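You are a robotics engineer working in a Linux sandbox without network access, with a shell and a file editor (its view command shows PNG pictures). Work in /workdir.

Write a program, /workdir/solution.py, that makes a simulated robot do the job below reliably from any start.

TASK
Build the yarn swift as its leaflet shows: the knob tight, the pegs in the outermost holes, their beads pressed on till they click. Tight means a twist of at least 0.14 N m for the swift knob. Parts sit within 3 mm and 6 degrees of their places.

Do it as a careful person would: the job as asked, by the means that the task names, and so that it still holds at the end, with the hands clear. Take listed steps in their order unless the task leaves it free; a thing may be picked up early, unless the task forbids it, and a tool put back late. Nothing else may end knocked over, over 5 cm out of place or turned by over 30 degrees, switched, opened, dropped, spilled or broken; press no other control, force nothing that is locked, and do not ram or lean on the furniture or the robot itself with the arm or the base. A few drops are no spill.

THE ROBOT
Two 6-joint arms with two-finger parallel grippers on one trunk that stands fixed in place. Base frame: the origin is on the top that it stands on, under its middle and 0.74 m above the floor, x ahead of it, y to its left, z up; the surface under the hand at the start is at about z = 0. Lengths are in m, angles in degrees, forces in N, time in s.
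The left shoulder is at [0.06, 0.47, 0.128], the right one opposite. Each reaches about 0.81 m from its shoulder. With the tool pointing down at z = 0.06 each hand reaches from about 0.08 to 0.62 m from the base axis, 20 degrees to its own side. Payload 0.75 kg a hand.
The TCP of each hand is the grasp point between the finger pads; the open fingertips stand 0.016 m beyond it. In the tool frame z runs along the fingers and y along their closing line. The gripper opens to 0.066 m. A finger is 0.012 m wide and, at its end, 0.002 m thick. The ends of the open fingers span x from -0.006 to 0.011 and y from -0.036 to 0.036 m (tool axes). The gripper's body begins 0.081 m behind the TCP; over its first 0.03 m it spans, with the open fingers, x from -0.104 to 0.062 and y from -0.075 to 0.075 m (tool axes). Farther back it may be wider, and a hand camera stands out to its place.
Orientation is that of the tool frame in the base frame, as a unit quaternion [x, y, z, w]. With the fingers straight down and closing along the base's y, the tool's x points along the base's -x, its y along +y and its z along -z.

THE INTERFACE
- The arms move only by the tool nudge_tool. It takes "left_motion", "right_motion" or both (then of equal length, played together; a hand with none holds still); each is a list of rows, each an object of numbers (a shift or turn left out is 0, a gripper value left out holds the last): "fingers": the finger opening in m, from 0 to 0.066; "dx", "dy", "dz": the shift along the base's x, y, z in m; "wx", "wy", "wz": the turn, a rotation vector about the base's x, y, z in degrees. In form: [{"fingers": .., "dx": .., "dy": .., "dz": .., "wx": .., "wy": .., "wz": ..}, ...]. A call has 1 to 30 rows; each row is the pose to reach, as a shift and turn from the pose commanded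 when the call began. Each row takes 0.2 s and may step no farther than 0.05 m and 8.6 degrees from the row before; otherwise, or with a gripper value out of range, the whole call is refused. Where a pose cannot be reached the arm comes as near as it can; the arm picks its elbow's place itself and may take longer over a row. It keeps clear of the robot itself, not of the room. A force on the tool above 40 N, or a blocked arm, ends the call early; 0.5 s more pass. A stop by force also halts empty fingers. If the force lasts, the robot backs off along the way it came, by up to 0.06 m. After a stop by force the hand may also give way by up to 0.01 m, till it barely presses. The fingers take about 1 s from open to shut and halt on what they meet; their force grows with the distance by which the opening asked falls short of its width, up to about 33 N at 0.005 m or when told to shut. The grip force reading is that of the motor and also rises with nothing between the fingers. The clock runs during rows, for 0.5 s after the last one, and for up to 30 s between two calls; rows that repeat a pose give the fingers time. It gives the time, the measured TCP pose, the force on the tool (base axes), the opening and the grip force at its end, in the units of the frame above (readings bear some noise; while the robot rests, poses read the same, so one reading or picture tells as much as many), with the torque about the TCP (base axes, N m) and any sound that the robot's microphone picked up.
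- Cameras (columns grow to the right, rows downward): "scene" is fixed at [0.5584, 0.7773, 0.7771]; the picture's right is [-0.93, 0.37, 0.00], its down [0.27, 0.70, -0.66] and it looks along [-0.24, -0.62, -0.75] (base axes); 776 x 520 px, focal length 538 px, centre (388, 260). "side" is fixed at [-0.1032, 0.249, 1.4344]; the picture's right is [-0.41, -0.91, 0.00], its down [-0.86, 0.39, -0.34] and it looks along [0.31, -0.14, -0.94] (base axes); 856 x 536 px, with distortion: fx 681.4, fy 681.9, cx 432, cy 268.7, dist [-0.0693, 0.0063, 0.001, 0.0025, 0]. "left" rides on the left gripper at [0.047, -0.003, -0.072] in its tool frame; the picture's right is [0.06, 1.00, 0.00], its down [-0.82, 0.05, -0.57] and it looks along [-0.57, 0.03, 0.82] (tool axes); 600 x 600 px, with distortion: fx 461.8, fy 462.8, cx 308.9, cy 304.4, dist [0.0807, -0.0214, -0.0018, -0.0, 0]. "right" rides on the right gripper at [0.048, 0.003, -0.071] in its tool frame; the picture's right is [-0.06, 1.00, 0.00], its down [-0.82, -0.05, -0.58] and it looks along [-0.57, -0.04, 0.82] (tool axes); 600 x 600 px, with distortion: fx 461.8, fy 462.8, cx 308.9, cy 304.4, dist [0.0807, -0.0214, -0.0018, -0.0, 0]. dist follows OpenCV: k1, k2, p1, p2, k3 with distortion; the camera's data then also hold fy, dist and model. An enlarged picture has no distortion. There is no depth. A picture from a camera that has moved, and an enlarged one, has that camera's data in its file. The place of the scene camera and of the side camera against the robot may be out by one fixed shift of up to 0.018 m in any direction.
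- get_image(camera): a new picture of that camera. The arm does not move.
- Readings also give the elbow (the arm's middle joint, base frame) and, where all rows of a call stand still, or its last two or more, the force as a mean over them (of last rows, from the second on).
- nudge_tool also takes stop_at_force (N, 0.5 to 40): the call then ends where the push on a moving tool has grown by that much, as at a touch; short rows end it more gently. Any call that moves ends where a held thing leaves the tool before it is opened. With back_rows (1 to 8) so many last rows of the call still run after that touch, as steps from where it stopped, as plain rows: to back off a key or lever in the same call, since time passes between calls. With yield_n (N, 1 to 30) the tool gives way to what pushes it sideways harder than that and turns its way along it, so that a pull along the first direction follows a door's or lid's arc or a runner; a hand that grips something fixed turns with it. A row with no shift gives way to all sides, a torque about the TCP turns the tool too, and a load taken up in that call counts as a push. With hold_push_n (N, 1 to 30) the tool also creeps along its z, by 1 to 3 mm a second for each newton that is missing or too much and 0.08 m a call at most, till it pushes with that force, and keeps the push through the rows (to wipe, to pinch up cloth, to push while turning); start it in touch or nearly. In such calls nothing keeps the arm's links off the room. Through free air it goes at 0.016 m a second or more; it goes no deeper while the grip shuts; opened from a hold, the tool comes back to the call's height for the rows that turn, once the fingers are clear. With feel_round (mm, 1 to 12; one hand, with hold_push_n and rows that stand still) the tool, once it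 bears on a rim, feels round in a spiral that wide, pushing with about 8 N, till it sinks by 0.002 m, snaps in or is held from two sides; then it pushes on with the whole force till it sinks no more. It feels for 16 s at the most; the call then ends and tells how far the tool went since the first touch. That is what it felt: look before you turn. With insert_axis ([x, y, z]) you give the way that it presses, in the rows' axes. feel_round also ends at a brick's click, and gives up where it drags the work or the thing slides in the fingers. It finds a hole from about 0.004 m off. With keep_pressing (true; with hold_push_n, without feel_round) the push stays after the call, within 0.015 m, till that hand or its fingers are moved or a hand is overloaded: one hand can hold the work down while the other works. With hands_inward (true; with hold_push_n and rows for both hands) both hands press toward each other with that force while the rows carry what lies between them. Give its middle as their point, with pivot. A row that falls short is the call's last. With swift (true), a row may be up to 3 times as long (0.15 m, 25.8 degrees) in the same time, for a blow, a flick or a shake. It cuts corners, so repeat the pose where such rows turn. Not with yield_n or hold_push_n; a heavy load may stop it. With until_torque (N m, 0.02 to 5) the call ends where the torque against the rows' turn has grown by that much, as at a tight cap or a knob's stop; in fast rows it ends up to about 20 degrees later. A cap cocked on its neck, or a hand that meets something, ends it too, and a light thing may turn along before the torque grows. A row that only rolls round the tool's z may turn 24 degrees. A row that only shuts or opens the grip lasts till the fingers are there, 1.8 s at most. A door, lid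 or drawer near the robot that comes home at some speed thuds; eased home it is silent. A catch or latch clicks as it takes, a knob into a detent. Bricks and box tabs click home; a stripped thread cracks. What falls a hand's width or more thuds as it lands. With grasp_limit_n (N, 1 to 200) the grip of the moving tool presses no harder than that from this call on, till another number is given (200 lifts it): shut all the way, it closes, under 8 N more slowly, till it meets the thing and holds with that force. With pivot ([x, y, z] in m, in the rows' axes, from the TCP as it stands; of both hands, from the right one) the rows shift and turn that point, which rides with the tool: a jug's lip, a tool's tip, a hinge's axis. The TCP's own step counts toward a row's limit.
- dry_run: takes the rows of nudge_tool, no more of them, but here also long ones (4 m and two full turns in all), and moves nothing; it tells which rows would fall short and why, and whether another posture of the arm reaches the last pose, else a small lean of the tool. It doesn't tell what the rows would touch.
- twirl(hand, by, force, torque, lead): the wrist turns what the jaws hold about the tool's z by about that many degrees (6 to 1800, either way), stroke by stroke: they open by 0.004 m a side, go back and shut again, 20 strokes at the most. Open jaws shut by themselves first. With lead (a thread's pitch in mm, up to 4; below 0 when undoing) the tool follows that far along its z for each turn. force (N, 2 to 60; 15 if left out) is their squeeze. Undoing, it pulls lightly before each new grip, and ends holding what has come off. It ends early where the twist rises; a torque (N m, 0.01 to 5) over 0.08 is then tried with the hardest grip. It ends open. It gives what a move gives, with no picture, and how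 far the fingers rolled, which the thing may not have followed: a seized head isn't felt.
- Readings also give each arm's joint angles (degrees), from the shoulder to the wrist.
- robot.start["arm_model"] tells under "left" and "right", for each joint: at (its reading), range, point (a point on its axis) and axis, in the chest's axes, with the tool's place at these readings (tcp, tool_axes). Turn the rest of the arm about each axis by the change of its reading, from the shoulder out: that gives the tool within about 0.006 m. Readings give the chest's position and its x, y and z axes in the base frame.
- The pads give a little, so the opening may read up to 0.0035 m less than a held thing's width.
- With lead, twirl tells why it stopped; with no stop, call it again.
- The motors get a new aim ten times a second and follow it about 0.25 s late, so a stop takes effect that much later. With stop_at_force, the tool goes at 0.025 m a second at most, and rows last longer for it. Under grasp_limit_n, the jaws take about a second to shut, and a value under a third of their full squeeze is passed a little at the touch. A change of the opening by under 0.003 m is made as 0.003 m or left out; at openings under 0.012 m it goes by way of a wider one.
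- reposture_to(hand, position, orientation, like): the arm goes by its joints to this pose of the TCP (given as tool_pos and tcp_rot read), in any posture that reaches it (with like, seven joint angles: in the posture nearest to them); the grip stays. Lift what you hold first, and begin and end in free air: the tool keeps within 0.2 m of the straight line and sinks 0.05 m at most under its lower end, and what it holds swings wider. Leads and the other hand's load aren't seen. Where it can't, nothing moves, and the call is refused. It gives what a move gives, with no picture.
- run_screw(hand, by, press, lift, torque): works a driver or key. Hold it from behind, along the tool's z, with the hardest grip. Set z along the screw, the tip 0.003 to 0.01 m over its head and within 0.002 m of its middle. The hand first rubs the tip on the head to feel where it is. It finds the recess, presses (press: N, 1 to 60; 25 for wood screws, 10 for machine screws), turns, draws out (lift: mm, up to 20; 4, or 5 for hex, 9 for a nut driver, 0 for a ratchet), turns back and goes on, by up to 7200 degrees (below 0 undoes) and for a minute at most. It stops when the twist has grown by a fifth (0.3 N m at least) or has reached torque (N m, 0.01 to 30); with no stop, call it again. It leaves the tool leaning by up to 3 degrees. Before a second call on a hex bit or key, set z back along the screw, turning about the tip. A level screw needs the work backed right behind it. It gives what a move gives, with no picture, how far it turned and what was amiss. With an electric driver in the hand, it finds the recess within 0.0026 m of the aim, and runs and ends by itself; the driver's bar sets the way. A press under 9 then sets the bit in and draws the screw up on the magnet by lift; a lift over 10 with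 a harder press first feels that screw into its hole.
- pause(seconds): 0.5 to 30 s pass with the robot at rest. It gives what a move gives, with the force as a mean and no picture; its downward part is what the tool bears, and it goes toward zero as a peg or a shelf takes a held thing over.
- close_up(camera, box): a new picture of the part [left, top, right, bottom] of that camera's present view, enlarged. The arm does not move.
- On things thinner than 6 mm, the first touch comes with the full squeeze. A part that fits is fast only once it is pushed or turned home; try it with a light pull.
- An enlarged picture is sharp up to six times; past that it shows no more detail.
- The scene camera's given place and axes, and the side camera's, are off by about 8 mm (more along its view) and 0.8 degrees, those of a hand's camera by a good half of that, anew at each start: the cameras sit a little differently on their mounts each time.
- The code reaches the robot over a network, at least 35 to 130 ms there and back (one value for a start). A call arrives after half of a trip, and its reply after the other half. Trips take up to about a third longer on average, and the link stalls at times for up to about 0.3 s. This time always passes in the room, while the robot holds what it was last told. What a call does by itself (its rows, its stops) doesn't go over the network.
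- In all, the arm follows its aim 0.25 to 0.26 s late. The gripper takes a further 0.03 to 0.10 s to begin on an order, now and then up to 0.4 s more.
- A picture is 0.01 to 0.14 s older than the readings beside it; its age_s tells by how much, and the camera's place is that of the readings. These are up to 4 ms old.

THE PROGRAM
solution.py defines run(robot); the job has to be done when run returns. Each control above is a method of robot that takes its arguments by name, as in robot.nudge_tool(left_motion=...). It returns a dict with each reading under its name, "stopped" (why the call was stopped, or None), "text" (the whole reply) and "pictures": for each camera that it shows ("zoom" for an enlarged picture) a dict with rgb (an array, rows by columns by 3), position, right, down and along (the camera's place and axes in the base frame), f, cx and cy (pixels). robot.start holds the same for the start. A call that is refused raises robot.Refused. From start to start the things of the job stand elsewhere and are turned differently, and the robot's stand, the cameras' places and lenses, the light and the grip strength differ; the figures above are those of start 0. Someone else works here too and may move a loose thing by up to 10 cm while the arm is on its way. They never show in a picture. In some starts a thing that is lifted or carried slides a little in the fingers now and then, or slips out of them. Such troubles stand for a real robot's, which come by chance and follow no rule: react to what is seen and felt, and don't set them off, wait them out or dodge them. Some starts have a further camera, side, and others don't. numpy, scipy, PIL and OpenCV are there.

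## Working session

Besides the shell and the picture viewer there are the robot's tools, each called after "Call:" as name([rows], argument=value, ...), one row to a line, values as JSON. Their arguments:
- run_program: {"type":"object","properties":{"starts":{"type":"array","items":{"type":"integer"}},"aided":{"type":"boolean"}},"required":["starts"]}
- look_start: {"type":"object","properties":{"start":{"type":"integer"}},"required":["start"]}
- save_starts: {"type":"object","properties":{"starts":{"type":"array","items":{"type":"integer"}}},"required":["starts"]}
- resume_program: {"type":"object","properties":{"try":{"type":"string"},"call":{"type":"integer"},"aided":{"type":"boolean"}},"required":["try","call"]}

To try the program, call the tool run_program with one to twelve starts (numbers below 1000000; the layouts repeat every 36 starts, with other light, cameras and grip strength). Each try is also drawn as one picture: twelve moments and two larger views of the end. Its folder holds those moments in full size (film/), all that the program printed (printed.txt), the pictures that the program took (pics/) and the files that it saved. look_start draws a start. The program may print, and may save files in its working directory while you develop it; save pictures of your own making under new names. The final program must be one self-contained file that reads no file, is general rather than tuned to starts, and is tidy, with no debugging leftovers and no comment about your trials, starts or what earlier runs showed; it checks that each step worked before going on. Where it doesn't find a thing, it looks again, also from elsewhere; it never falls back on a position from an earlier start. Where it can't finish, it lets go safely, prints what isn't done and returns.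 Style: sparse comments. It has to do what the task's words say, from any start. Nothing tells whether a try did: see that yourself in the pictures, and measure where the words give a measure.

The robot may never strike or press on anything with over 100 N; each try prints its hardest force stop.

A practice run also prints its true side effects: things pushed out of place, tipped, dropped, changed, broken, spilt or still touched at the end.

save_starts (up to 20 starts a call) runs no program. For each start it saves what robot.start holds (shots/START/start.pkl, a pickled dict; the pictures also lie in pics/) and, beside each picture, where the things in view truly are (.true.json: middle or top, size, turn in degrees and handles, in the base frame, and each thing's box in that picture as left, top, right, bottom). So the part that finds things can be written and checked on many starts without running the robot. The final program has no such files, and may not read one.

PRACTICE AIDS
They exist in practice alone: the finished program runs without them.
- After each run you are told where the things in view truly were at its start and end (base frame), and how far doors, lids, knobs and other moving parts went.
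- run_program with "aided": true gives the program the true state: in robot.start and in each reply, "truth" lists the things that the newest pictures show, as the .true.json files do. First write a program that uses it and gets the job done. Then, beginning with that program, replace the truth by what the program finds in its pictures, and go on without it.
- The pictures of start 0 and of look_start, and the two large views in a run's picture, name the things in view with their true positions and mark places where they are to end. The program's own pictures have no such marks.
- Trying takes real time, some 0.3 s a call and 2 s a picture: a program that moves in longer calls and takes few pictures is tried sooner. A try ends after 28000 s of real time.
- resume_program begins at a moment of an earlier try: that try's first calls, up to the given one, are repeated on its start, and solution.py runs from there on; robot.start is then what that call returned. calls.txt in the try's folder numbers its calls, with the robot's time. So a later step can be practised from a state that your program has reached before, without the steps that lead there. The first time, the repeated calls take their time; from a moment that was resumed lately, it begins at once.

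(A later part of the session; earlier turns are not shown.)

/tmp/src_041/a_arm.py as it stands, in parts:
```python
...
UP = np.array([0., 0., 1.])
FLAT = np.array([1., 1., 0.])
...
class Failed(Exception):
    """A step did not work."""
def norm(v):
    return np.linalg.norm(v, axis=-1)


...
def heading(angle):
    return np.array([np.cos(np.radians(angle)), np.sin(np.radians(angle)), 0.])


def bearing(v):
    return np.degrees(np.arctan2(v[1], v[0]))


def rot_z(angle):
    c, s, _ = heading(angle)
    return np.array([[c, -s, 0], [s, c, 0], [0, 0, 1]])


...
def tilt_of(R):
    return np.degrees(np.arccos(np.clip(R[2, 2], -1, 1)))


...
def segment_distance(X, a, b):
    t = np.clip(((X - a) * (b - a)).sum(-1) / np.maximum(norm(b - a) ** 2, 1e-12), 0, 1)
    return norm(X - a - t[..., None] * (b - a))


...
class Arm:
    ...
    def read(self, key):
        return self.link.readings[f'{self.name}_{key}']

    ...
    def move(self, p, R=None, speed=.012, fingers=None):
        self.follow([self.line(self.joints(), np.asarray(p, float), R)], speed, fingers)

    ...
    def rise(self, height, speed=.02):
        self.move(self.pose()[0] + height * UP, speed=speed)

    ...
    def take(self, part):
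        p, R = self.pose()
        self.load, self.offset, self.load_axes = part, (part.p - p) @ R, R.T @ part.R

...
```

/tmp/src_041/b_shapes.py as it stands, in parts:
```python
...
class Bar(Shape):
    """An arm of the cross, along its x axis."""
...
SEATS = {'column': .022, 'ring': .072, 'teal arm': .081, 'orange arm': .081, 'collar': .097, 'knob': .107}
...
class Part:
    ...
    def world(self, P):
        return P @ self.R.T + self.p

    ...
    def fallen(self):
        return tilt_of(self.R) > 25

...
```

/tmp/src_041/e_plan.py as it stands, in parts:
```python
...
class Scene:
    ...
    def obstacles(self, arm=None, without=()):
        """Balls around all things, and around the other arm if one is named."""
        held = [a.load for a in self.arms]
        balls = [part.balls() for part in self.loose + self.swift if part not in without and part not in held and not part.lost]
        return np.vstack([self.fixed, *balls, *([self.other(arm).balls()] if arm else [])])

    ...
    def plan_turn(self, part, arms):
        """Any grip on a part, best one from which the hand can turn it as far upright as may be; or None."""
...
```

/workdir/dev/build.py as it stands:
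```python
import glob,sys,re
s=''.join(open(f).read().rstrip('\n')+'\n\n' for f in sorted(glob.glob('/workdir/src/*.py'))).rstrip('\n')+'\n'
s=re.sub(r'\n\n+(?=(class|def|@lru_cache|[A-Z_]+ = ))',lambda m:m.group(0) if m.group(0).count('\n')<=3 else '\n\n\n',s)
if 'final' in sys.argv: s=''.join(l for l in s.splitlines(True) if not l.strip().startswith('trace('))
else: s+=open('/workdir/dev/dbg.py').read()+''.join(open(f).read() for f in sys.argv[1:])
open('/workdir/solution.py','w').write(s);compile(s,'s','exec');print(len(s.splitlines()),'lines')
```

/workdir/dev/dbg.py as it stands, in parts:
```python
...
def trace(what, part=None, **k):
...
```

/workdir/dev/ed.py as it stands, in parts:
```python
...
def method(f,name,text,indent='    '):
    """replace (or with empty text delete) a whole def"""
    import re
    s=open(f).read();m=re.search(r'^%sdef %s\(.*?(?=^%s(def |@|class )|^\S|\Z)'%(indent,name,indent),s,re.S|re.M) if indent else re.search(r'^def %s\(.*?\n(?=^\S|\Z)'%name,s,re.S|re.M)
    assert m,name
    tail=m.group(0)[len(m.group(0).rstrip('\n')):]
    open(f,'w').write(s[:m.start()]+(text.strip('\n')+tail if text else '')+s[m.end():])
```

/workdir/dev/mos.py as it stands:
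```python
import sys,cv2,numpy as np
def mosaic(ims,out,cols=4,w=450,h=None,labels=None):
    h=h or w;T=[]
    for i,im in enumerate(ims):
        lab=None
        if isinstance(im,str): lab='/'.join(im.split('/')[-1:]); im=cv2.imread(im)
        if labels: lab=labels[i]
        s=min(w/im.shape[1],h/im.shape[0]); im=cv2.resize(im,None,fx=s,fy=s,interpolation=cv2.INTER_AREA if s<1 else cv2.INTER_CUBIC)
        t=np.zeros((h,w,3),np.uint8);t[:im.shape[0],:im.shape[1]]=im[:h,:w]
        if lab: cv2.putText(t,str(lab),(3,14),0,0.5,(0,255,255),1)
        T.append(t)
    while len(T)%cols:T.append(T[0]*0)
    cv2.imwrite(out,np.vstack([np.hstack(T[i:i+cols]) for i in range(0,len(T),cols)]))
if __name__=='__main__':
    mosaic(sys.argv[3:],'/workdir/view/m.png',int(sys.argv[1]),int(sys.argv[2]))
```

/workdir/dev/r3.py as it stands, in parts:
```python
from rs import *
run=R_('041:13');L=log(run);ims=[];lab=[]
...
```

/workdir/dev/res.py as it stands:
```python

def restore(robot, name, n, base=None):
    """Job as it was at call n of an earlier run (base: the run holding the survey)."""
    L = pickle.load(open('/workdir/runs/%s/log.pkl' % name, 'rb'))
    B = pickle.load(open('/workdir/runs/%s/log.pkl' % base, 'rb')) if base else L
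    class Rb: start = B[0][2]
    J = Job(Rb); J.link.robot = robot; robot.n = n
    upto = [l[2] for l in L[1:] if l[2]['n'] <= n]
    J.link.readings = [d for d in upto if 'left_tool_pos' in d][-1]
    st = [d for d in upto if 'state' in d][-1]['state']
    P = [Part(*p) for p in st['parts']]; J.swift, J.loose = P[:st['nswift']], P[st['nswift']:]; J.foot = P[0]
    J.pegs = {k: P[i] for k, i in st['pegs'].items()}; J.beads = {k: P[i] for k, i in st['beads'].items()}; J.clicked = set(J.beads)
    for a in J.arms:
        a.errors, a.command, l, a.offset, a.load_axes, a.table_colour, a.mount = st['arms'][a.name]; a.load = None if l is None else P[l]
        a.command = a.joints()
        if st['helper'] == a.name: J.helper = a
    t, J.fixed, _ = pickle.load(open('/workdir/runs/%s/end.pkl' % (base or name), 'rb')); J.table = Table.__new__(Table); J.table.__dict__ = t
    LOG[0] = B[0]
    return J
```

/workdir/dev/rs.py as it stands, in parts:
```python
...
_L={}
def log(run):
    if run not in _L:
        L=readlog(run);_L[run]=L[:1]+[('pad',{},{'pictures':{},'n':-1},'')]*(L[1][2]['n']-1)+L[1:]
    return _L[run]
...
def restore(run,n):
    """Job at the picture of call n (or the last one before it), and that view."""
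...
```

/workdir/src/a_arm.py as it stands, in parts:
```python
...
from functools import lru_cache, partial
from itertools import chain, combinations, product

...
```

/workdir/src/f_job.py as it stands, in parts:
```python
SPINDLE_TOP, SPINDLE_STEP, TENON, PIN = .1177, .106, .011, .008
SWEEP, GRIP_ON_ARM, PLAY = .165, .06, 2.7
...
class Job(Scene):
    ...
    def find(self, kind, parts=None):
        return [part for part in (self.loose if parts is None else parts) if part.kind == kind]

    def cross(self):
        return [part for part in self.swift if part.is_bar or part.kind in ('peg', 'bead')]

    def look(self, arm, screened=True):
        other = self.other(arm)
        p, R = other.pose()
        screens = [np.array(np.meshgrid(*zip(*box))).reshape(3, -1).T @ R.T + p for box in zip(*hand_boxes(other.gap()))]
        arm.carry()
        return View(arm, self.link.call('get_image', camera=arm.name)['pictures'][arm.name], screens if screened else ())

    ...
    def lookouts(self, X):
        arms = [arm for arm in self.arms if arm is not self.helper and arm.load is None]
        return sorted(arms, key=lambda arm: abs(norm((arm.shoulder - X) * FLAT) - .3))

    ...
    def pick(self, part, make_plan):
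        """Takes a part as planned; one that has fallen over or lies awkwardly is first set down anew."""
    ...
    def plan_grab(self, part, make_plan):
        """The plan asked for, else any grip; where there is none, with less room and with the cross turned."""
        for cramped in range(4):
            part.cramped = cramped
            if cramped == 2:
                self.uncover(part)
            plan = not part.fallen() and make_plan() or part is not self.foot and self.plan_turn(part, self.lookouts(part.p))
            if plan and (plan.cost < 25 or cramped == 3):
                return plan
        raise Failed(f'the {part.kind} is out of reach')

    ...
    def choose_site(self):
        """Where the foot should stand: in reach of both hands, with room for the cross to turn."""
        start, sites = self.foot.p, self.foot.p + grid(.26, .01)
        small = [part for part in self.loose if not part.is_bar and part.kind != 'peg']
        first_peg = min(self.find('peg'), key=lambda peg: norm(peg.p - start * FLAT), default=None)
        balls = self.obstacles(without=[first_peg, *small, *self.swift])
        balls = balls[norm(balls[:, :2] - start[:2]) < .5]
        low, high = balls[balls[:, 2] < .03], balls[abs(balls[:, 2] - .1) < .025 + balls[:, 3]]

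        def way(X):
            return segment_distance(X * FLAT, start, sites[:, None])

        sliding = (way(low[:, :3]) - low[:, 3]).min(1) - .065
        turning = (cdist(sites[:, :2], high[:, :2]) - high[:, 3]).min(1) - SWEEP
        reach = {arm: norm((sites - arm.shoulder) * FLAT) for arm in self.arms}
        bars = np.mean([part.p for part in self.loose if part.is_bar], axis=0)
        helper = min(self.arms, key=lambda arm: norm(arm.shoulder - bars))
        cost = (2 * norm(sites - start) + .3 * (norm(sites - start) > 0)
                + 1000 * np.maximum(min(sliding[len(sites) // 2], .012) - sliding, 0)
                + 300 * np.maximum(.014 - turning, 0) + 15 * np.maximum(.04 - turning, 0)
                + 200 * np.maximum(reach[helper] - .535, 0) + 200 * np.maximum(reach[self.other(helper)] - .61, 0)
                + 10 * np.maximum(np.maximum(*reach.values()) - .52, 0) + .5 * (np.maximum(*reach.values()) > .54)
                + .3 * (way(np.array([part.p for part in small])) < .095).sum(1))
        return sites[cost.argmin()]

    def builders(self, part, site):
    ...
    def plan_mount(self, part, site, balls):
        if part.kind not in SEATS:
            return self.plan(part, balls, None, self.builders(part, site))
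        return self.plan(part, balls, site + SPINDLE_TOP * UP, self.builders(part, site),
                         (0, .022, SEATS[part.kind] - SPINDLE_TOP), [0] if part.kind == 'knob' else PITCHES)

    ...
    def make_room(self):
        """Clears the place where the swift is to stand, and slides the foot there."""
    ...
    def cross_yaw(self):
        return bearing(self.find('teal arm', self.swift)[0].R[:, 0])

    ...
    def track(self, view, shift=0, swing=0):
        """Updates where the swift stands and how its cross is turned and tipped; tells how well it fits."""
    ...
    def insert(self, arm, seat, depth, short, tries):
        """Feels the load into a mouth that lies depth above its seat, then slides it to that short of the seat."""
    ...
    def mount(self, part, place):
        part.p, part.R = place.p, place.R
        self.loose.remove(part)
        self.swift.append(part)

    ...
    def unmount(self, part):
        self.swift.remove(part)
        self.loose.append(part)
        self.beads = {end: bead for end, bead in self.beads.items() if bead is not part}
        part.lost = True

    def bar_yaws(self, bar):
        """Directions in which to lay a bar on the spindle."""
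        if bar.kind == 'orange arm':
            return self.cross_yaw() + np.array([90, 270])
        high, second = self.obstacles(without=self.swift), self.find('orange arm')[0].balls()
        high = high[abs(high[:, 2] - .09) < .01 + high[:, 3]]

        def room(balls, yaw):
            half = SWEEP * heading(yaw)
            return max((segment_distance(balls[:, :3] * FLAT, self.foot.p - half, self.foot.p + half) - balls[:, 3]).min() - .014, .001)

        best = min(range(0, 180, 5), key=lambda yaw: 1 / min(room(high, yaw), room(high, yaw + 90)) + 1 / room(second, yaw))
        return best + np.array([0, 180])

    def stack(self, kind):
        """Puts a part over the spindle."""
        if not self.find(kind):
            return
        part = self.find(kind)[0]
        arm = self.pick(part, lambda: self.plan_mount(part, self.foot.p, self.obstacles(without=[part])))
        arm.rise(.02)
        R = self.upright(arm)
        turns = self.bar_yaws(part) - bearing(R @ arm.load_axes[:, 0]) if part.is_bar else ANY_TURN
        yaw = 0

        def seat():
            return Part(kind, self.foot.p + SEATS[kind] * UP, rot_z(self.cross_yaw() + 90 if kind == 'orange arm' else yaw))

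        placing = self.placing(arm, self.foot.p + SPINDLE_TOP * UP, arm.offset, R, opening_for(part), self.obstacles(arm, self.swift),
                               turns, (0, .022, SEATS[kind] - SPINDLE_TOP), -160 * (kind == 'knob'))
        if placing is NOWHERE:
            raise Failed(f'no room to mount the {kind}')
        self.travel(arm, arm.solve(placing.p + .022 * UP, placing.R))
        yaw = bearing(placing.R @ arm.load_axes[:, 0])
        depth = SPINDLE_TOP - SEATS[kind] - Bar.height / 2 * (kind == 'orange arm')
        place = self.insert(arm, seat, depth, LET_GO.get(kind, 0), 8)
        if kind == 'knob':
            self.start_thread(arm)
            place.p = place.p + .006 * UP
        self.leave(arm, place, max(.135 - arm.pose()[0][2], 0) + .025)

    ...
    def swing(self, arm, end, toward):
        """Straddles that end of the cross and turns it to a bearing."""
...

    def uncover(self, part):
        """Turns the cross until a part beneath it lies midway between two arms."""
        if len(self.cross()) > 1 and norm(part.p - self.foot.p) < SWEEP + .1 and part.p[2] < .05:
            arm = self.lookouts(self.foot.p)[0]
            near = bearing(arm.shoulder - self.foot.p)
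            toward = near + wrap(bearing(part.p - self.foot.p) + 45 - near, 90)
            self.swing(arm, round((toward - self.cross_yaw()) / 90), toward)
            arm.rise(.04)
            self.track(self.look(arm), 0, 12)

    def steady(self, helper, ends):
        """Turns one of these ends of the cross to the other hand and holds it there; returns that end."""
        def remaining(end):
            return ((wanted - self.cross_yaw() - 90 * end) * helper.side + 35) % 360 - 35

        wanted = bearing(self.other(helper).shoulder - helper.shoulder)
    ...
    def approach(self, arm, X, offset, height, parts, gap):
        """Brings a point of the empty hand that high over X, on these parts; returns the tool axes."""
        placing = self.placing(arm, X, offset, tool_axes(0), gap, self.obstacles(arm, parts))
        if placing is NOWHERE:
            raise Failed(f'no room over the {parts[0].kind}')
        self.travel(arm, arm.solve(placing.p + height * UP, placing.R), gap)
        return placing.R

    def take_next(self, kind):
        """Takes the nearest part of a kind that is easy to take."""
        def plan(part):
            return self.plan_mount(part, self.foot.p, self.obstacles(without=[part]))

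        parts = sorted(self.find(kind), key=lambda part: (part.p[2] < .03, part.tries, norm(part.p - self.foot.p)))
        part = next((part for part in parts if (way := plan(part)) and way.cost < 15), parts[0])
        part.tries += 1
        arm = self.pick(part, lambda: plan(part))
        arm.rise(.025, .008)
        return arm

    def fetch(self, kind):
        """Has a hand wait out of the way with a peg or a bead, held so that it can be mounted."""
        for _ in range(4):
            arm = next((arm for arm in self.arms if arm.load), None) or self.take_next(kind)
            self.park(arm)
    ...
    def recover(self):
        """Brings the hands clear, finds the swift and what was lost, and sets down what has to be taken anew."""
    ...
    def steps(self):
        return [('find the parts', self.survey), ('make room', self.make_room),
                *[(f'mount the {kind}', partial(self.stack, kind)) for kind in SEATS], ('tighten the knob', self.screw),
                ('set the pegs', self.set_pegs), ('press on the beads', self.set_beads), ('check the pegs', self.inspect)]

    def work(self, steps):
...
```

```bash
cd /workdir && cp -r src /tmp/src_042 && python3 - <<'E'
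import sys; sys.path.insert(0,'dev'); from ed import *
method(F,'bar_yaws','''
    def tall(self):
        """Balls around whatever stands as high as the cross."""
        balls = self.obstacles(without=self.swift)
        return balls[abs(balls[:, 2] - .09) < .01 + balls[:, 3]]

    def room(self, balls, yaw, bars=2):
        """How far the balls are, from above, from a cross so turned."""
        halves = [SWEEP * heading(yaw + 90 * k) for k in range(bars)]
        return max(min((segment_distance((balls[:, :3] - self.foot.p) * FLAT, -half, half) - balls[:, 3]).min()
                       for half in halves) - Bar.width / 2, .001)

    def bar_yaws(self, bar):
        """Directions in which to lay a bar on the spindle."""
        if bar.kind == 'orange arm':
            return self.cross_yaw() + np.array([90, 270])
        tall, second = self.tall(), self.find('orange arm')[0].balls()
        return min(range(0, 180, 5), key=lambda yaw: 1 / self.room(tall, yaw) + 1 / self.room(second, yaw, 1)) + np.array([0, 180])
''')
method(F,'uncover','''
    def uncover(self, part):
        """Turns the cross, as far as it turns freely, until a part beneath it lies midway between two arms."""
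        if len(self.cross()) < 2 or norm(part.p - self.foot.p) > SWEEP + .1 or part.p[2] > .05:
            return
        arm, yaw, tall = self.lookouts(self.foot.p)[0], self.cross_yaw(), self.tall()
        least = min(self.room(tall, yaw), .008)
        angles = [a for end in (90, -90) for a in takewhile(lambda a: self.room(tall, yaw + a) >= least, range(0, end, end // 18))]
        angle = max(angles, key=lambda a: self.room(part.balls(), yaw + a) - abs(a) / 1e4)
        if angle:
            end = round((bearing(arm.shoulder - self.foot.p) - yaw - angle / 2) / 90)
            self.swing(arm, end, yaw + 90 * end + angle)
            arm.rise(.04)
            self.track(self.look(arm), 0, 12)
''')
sub(A,"chain, combinations, product","chain, combinations, product, takewhile")
method(F,'take_next','''
    def take_next(self, kind):
        """Takes a part of a kind: one that blocks the cross, else the nearest that is easy to take."""
        def plan(part):
            return self.plan_mount(part, self.foot.p, self.obstacles(without=[part]))

        def blocks(part):
            return any(z + r > .07 and norm([x, y, 0] - self.foot.p) - r < SWEEP + .008 for x, y, z, r in part.balls())

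        parts = sorted(self.find(kind), key=lambda part: (not blocks(part), part.tries, norm(part.p - self.foot.p)))
        part = next((part for part in parts if blocks(part) or (way := plan(part)) and way.cost < 15), parts[0])
        part.tries += 1
        arm = self.pick(part, lambda: plan(part))
        arm.rise(.025, .008)
        return arm
''')
sub(F,"""            plan = not part.fallen() and make_plan() or part is not self.foot and self.plan_turn(part, self.lookouts(part.p))
""","""            plan = not part.fallen() and make_plan() or not self.on_spindle(part) and self.plan_turn(part, self.lookouts(part.p))
""")
method(F,'adopt','''
    def on_spindle(self, part):
        return part.kind not in ('peg', 'bead') and norm((part.p - self.foot.p) * FLAT) < .008 and part.p[2] < SPINDLE_TOP

    def tap(self, bar):
        """Presses down the high side of a bar that has caught aslant on the spindle."""
        arm, tips = self.lookouts(bar.p)[0], np.array([.002, 0, .016])
        X = bar.world(np.r_[np.sign(bar.R[2, 0]) * .035, np.clip(bar.R[2, 1] / 5, -.009, .009), Bar.height])
        R = self.approach(arm, X, tips, .02, [bar, *self.swift], .008)
        arm.move(X * FLAT + (SEATS[bar.kind] + Bar.height - .006) * UP - R @ tips, R, .004)
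        arm.rise(.05)

    def adopt(self, part):
        """Counts a part as mounted if it has turned up in its place."""
        if part.kind in SEATS:
            seat = Part(part.kind, self.foot.p + SEATS[part.kind] * UP, rot_z(bearing(part.R[:, 0])))
            if part.kind != 'knob' and norm(part.p - seat.p) < .004 and tilt_of(part.R) < (4 if part.is_bar else 8):
                self.mount(part, seat)
            elif part.is_bar and self.on_spindle(part) and part.p[2] < seat.p[2] + .012:
                part.lost = True
                self.tap(part)
                raise Failed(f'the {part.kind} is caught on the spindle')
            return
        group, place = (self.pegs, self.hole) if part.kind == 'peg' else (self.beads, self.tip)
        for end in set(range(4) if part.kind == 'peg' else self.pegs) - set(group):
            if norm(part.p - place(end).p) < .008 and not part.fallen():
                group[end], part.unsure = part, False
                self.mount(part, part)
''')
sub(F,"""        if not self.find(kind):
            return
        part = self.find(kind)[0]
""","""        if not self.find(kind):
            return
        if kind == 'column':
            self.make_room()
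        part = self.find(kind)[0]
""")
sub(F,"""[('find the parts', self.survey), ('make room', self.make_room),
                *[(f'mount the {kind}', partial(self.stack, kind)) for kind in SEATS], ('tighten the knob', self.screw),
                ('set the pegs', self.set_pegs), ('press on the beads', self.set_beads), ('check the pegs', self.inspect)]""",
"""[('find the parts', self.survey), *[(f'mount the {kind}', partial(self.stack, kind)) for kind in SEATS],
                ('tighten the knob', self.screw), ('set the pegs', self.set_pegs), ('press on the beads', self.set_beads),
                ('check the pegs', self.inspect)]""")
E
python3 dev/build.py; cat dev/off.py | head -30
cat > dev/site2.py <<'E'
from rs import *
import copy as cp
seen=set()
for r in sorted(glob.glob('/workdir/runs/03[58]_*')+glob.glob('/workdir/runs/04[12]_*')):
    s=int(r.split('start')[1])%36
    if s in seen: continue
    try:
        L=log(r); n=next(l[2]['n'] for l in L[1:] if 'state' in l[2] and len(l[2]['state']['parts'])>10)
        J,v=restore(r,n)
    except Exception as e: print(r,e); continue
    seen.add(s); del _L[r]
    for a in J.arms: a.load=None
    pegs=np.array([p.p for p in J.find('peg')])*FLAT
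    o=[]
    for w in (0,1,3):
        off.FIRST=w
        site=J.choose_site()
        pole=(norm((J.POLE[:,:3]-site)*FLAT)-J.POLE[:,3])[abs(J.POLE[:,2]-.1)<.025+J.POLE[:,3]].min()-SWEEP
        o.append('%s peg%3.0f pole%3.0f R%.0f L%.0f'%(np.round(site[:2]*1000).astype(int),1000*(norm(pegs-site).min()-SWEEP-.008),1000*pole,*[1000*norm((site-a.shoulder)*FLAT) for a in J.arms]))
    if len(set(o))>1 or 'peg-' in o[0] or 'peg -' in o[0]: print(s,np.round(J.foot.p[:2]*1000),' | '.join(o))
print(len(seen))
E
sed -i 's/^from rs import \*/from rs import *\nfrom rs import _L/' dev/site2.py
```

```text
2442 lines
import sys,glob,pickle,time,os
sys.path.insert(0,'/workdir/dev')
for f in sorted(glob.glob('/workdir/src/*.py')): exec(compile(open(f).read(),f,'exec'))
from mos import mosaic
np.set_printoptions(precision=4,suppress=True,linewidth=200)
KIND={'swift foot':'foot','turned column':'column','bearing ring':'ring','brass collar':'collar','teal swift arm':'teal arm','orange swift arm':'orange arm','swift peg':'peg','swift knob':'knob','peg bead':'bead'}
def true_parts(T): return [Part(KIND[t['name']],[*t['centre'][:2],t['foot_top_z'][0]],rot_z(t['yaw'])) for t in T if t['name'] in KIND]
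def readlog(run):
    LOG=pickle.load(open(run+'/log.pkl','rb'));fs=sorted((f for f in glob.glob(run+'/pics/*.png') if not f.split('/')[-1].startswith('000_')),key=lambda f:int(f.split('/')[-1].split('_')[0]))
    L=[l for l in LOG[1:] if l[2]['pictures']];fs=fs[len(fs)-len(L):]
    for l,f in zip(L,fs): l[2]['file']=f
    return LOG
def picture(d):
    pic=dict(list(d['pictures'].values())[0]);pic['rgb']=cv2.imread(d['file'])[:,:,::-1].copy();return pic
def views(run):
    LOG=readlog(run)
    class Rb: start=LOG[0][2]
    link=Link(Rb);arms={n:Arm(link,n) for n in('left','right')};V=[];T={}
    for name,kw,d,tag in LOG[1:]:
        if 'left_tool_pos' in d: link.readings=d
        if d['pictures']:
            v=View(arms[kw['camera']],picture(d));v.tag=tag;v.n=d['n'];v.truth=d.get('truth');V.append(v)
            for t in d.get('truth',[]): T.setdefault((t['name'],tuple(t['centre'])),t)
    return list(arms.values()),V,list(T.values())
def draw(v,parts,mask=True):
    im=v.rgb[:,:,::-1].copy()
    if mask: cv2.drawContours(im,cv2.findContours(np.uint8(v.free),cv2.RETR_LIST,cv2.CHAIN_APPROX_NONE)[0],-1,(255,0,255),1)
    for o in parts:
        for q in v.project(v.outline(o,parts,5)[0]): cv2.circle(im,(int(q[0]*16),int(q[1]*16)),10,(0,0,255),-1,cv2.LINE_AA,4)
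    return im
```

```bash
cd /workdir && python3 - <<'E'
import sys; sys.path.insert(0,'dev'); from ed import *
sub(F,"""                + .3 * (way(np.array([part.p for part in small])) < .095).sum(1))
""","""                + .3 * (way(np.array([part.p for part in small])) < .095).sum(1)
                + FIRST * (norm(sites - first_peg.p * FLAT) < SWEEP + .02))
""")
sub(F,"first_peg = min(self.find('peg'), key=lambda peg: norm(peg.p - start * FLAT), default=None)","first_peg = min(self.find('peg'), key=lambda peg: norm(peg.p - start))")
E
cd dev && OMP_NUM_THREADS=1 python3 site2.py
```

```text
0 [282. 109.] [242  19] peg  9 pole 41 R522 L486 | [242  29] peg 14 pole 42 R531 L477 | [242  29] peg 14 pole 42 R531 L477
12 [323.  69.] [243   9] peg -4 pole 41 R513 L496 | [233  29] peg 16 pole 33 R528 L474 | [233  29] peg 16 pole 33 R528 L474
14 [380. 125.] [220  25] peg  6 pole 20 R520 L473 | [220  45] peg 13 pole 23 R539 L454 | [220  45] peg 13 pole 23 R539 L454
17 [262. 112.] [222  22] peg-27 pole 21 R518 L476 | [232  92] peg 19 pole 48 R588 L415 | [232  92] peg 19 pole 48 R588 L415
18 [407.  45.] [257   5] peg -1 pole 55 R515 L505 | [237   5] peg 17 pole 35 R507 L497 | [237   5] peg 17 pole 35 R507 L497
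5 [348. 103.] [278   3] peg  5 pole 76 R521 L515 | [268   3] peg 13 pole 66 R517 L511 | [268   3] peg 13 pole 66 R517 L511
9 [300.  43.] [260  23] peg-24 pole 59 R532 L490 | [220  33] peg 15 pole 21 R528 L466 | [220  33] peg 15 pole 21 R528 L466
20 [268. -57.] [268  -7] peg  4 pole 66 R508 L520 | [248 -17] peg 13 pole 46 R490 L522 | [248 -17] peg 13 pole 46 R490 L522
21 [437. 132.] [207 112] peg-11 pole 34 R600 L387 | [177 122] peg 14 pole 13 R604 L367 | [177 122] peg 14 pole 13 R604 L367
24 [408. 102.] [228  42] peg  2 pole 30 R539 L460 | [228  62] peg 12 pole 34 R558 L441 | [228  62] peg 12 pole 34 R558 L441
26 [198.  71.] [238  21] peg  1 pole 37 R522 L483 | [228  31] peg 15 pole 28 R529 L470 | [228  31] peg 15 pole 28 R529 L470
28 [314. 105.] [244  25] peg  1 pole 43 R528 L482 | [224  45] peg 29 pole 26 R540 L456 | [224  45] peg 29 pole 26 R540 L456
32 [317.  77.] [237  37] peg -8 pole 38 R538 L467 | [237  67] peg 13 pole 44 R566 L440 | [237  67] peg 13 pole 44 R566 L440
33 [419.  71.] [289   1] peg -1 pole 87 R524 L522 | [269  11] peg 20 pole 68 R525 L504 | [269  11] peg 20 pole 68 R525 L504
34 [252.  41.] [242  31] peg -9 pole 42 R533 L475 | [222  41] peg 12 pole 24 R536 L459 | [222  41] peg 12 pole 24 R536 L459
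2 [194. 144.] [234  24] peg-15 pole 33 R524 L479 | [214  44] peg 13 pole 17 R537 L453 | [214  44] peg 13 pole 17 R537 L453
28
```

```bash
cd /workdir && python3 - <<'E'
import sys; sys.path.insert(0,'dev'); from ed import *
sub(F,"FIRST * (norm","0.45 * (norm".replace("0.45",".45"))
E
cat > dev/x_tap.py <<'E'
def _run(robot):
    J = restore(robot, '042_start45', 193)
    o = J.find('orange arm', J.swift)[0]; J.unmount(o)
    try: J.recover()
    except Failed: trace('FAILED ' + str(sys.exc_info()[1]))
    J.recover()
    J.work(J.steps()[4:6])
E
python3 dev/build.py dev/res.py dev/x_tap.py; sed -n 192,196p runs/042_start45/calls.txt | cut -c1-100
```

```text
2469 lines
192 273.6 s nudge_tool
193 273.6 s get_image
194 274.9 s nudge_tool
195 275.9 s nudge_tool
196 276.6 s nudge_tool
```

Call:
resume_program(try="042_start45", call=193, aided=true)

```text
start 45: the program ran to its end; ended at 367 s after 58 calls; force stops 0; side effects: none; picture: runs/043_start45/film.png
truly, at the start (base frame, m): swift foot middle [0.299, 0.041, 0.059], turned -90.0 degrees; turned column middle [0.056, -0.277, 0.025], turned -41.0 degrees; bearing ring middle [0.105, -0.027, 0.005], turned -81.0 degrees; brass collar middle [0.493, -0.245, 0.005], turned 102.0 degrees; teal swift arm middle [0.275, 0.26, 0.008], turned 167.0 degrees; orange swift arm middle [0.359, 0.433, 0.008], turned 160.0 degrees; swift peg middle [0.376, -0.071, 0.054], turned -82.0 degrees; swift peg middle [0.383, -0.121, 0.054], turned -82.0 degrees; swift peg middle [0.391, -0.17, 0.054], turned -82.0 degrees; swift peg middle [0.398, -0.22, 0.054], turned -82.0 degrees; swift knob middle [0.35, -0.355, 0.01], turned -2.0 degrees; peg bead middle [0.274, -0.231, 0.012], turned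 23.0 degrees; peg bead middle [0.298, 0.161, 0.012], turned 135.0 degrees; peg bead middle [0.164, 0.045, 0.012], turned -4.0 degrees; peg bead middle [0.373, 0.151, 0.012], turned 31.0 degrees; peg holder middle [0.387, -0.145, 0.01], turned -82.0 degrees
truly, at the end (base frame, m): swift foot middle [0.259, 0.022, 0.059], turned -87.0 degrees; turned column middle [0.259, 0.021, 0.047], turned -56.0 degrees; bearing ring middle [0.259, 0.022, 0.077], turned -96.0 degrees; brass collar middle [0.259, 0.022, 0.102], turned 148.0 degrees; teal swift arm middle [0.259, 0.022, 0.089], turned 175.0 degrees; orange swift arm middle [0.26, 0.022, 0.089], turned 85.0 degrees; swift peg middle [0.376, -0.071, 0.054], turned -82.0 degrees; swift peg middle [0.383, -0.121, 0.054], turned -82.0 degrees; swift peg middle [0.391, -0.17, 0.054], turned -82.0 degrees; swift peg middle [0.398, -0.22, 0.054], turned -82.0 degrees; swift knob middle [0.35, -0.355, 0.01], turned -2.0 degrees; peg bead middle [0.274, -0.231, 0.012], turned 23.0 degrees; peg bead middle [0.32, 0.339, 0.012], turned 180.0 degrees; peg bead middle [0.059, 0.141, 0.012], turned 12.0 degrees; peg bead middle [0.42, 0.317, 0.012], turned 73.0 degrees; yellow round brick middle [0.216, 0.603, 0.012], turned -86.0 degrees
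cpu 13 s, 251 calls, 6 mounted ['211 the orange arm is caught on the spindle']
```

```bash
cd /workdir && python3 - <<'E'
import pickle,numpy as np,glob,re
for r in sorted(glob.glob('/workdir/runs/0[234]*_*')):
    try: T=open(r+'/trace.txt').read().split('\n')
    except Exception: continue
    if any(l.startswith('drops') for l in T): 
        pass
    for i,l in enumerate(T):
        if ('held thing left' in l and 'FAILED' not in l) or 'slipped out' in l:
            if any('DROP' in x for x in T[max(0,i-2):i+1]): continue
            prev=[x for x in T[:i] if ' load ' in x]
            if not prev: continue
            n=int(l.split()[0]); p=prev[-1].split()
            npick=sum(' over ' in x for x in T[:i])
            print(r[-11:],n,'pick#',npick,' '.join(p[3:5])[:32],'since',n-int(p[0]),l[l.find("'drive'"):][:22],re.findall(r'row \d+',l))
E
```

```text
/035_start0 300 pick# 14 collar [239.4,15.9,97.3] since 110   ['row 1']
035_start13 153 pick# 6 column [281.4,-401.0,1.3] since 2 'drive', 'travel']  st ['row 6']
035_start18 182 pick# 8 teal arm since 2 'drive', 'travel']  st ['row 3']
/035_start5 216 pick# 10 collar [348.4,-219.6,-2.5] since 2 'drive', 'travel']  st ['row 5']
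038_start21 232 pick# 10 column [283.2,-404.3,1.8] since 4   ['row 1']
038_start25 181 pick# 7 orange arm since 2 'drive', 'travel']  st ['row 6']
038_start25 203 pick# 8 orange arm since 2 'drive', 'travel'] thu ['row 9']
040_start25 244 pick# 3 orange arm since 2 'drive', 'travel']  st ['row 25']
042_start43 137 pick# 6 teal arm since 2 'drive', 'travel']  st ['row 3']
```

```bash
cd /workdir && python3 dev/build.py
```

```text
2443 lines
```

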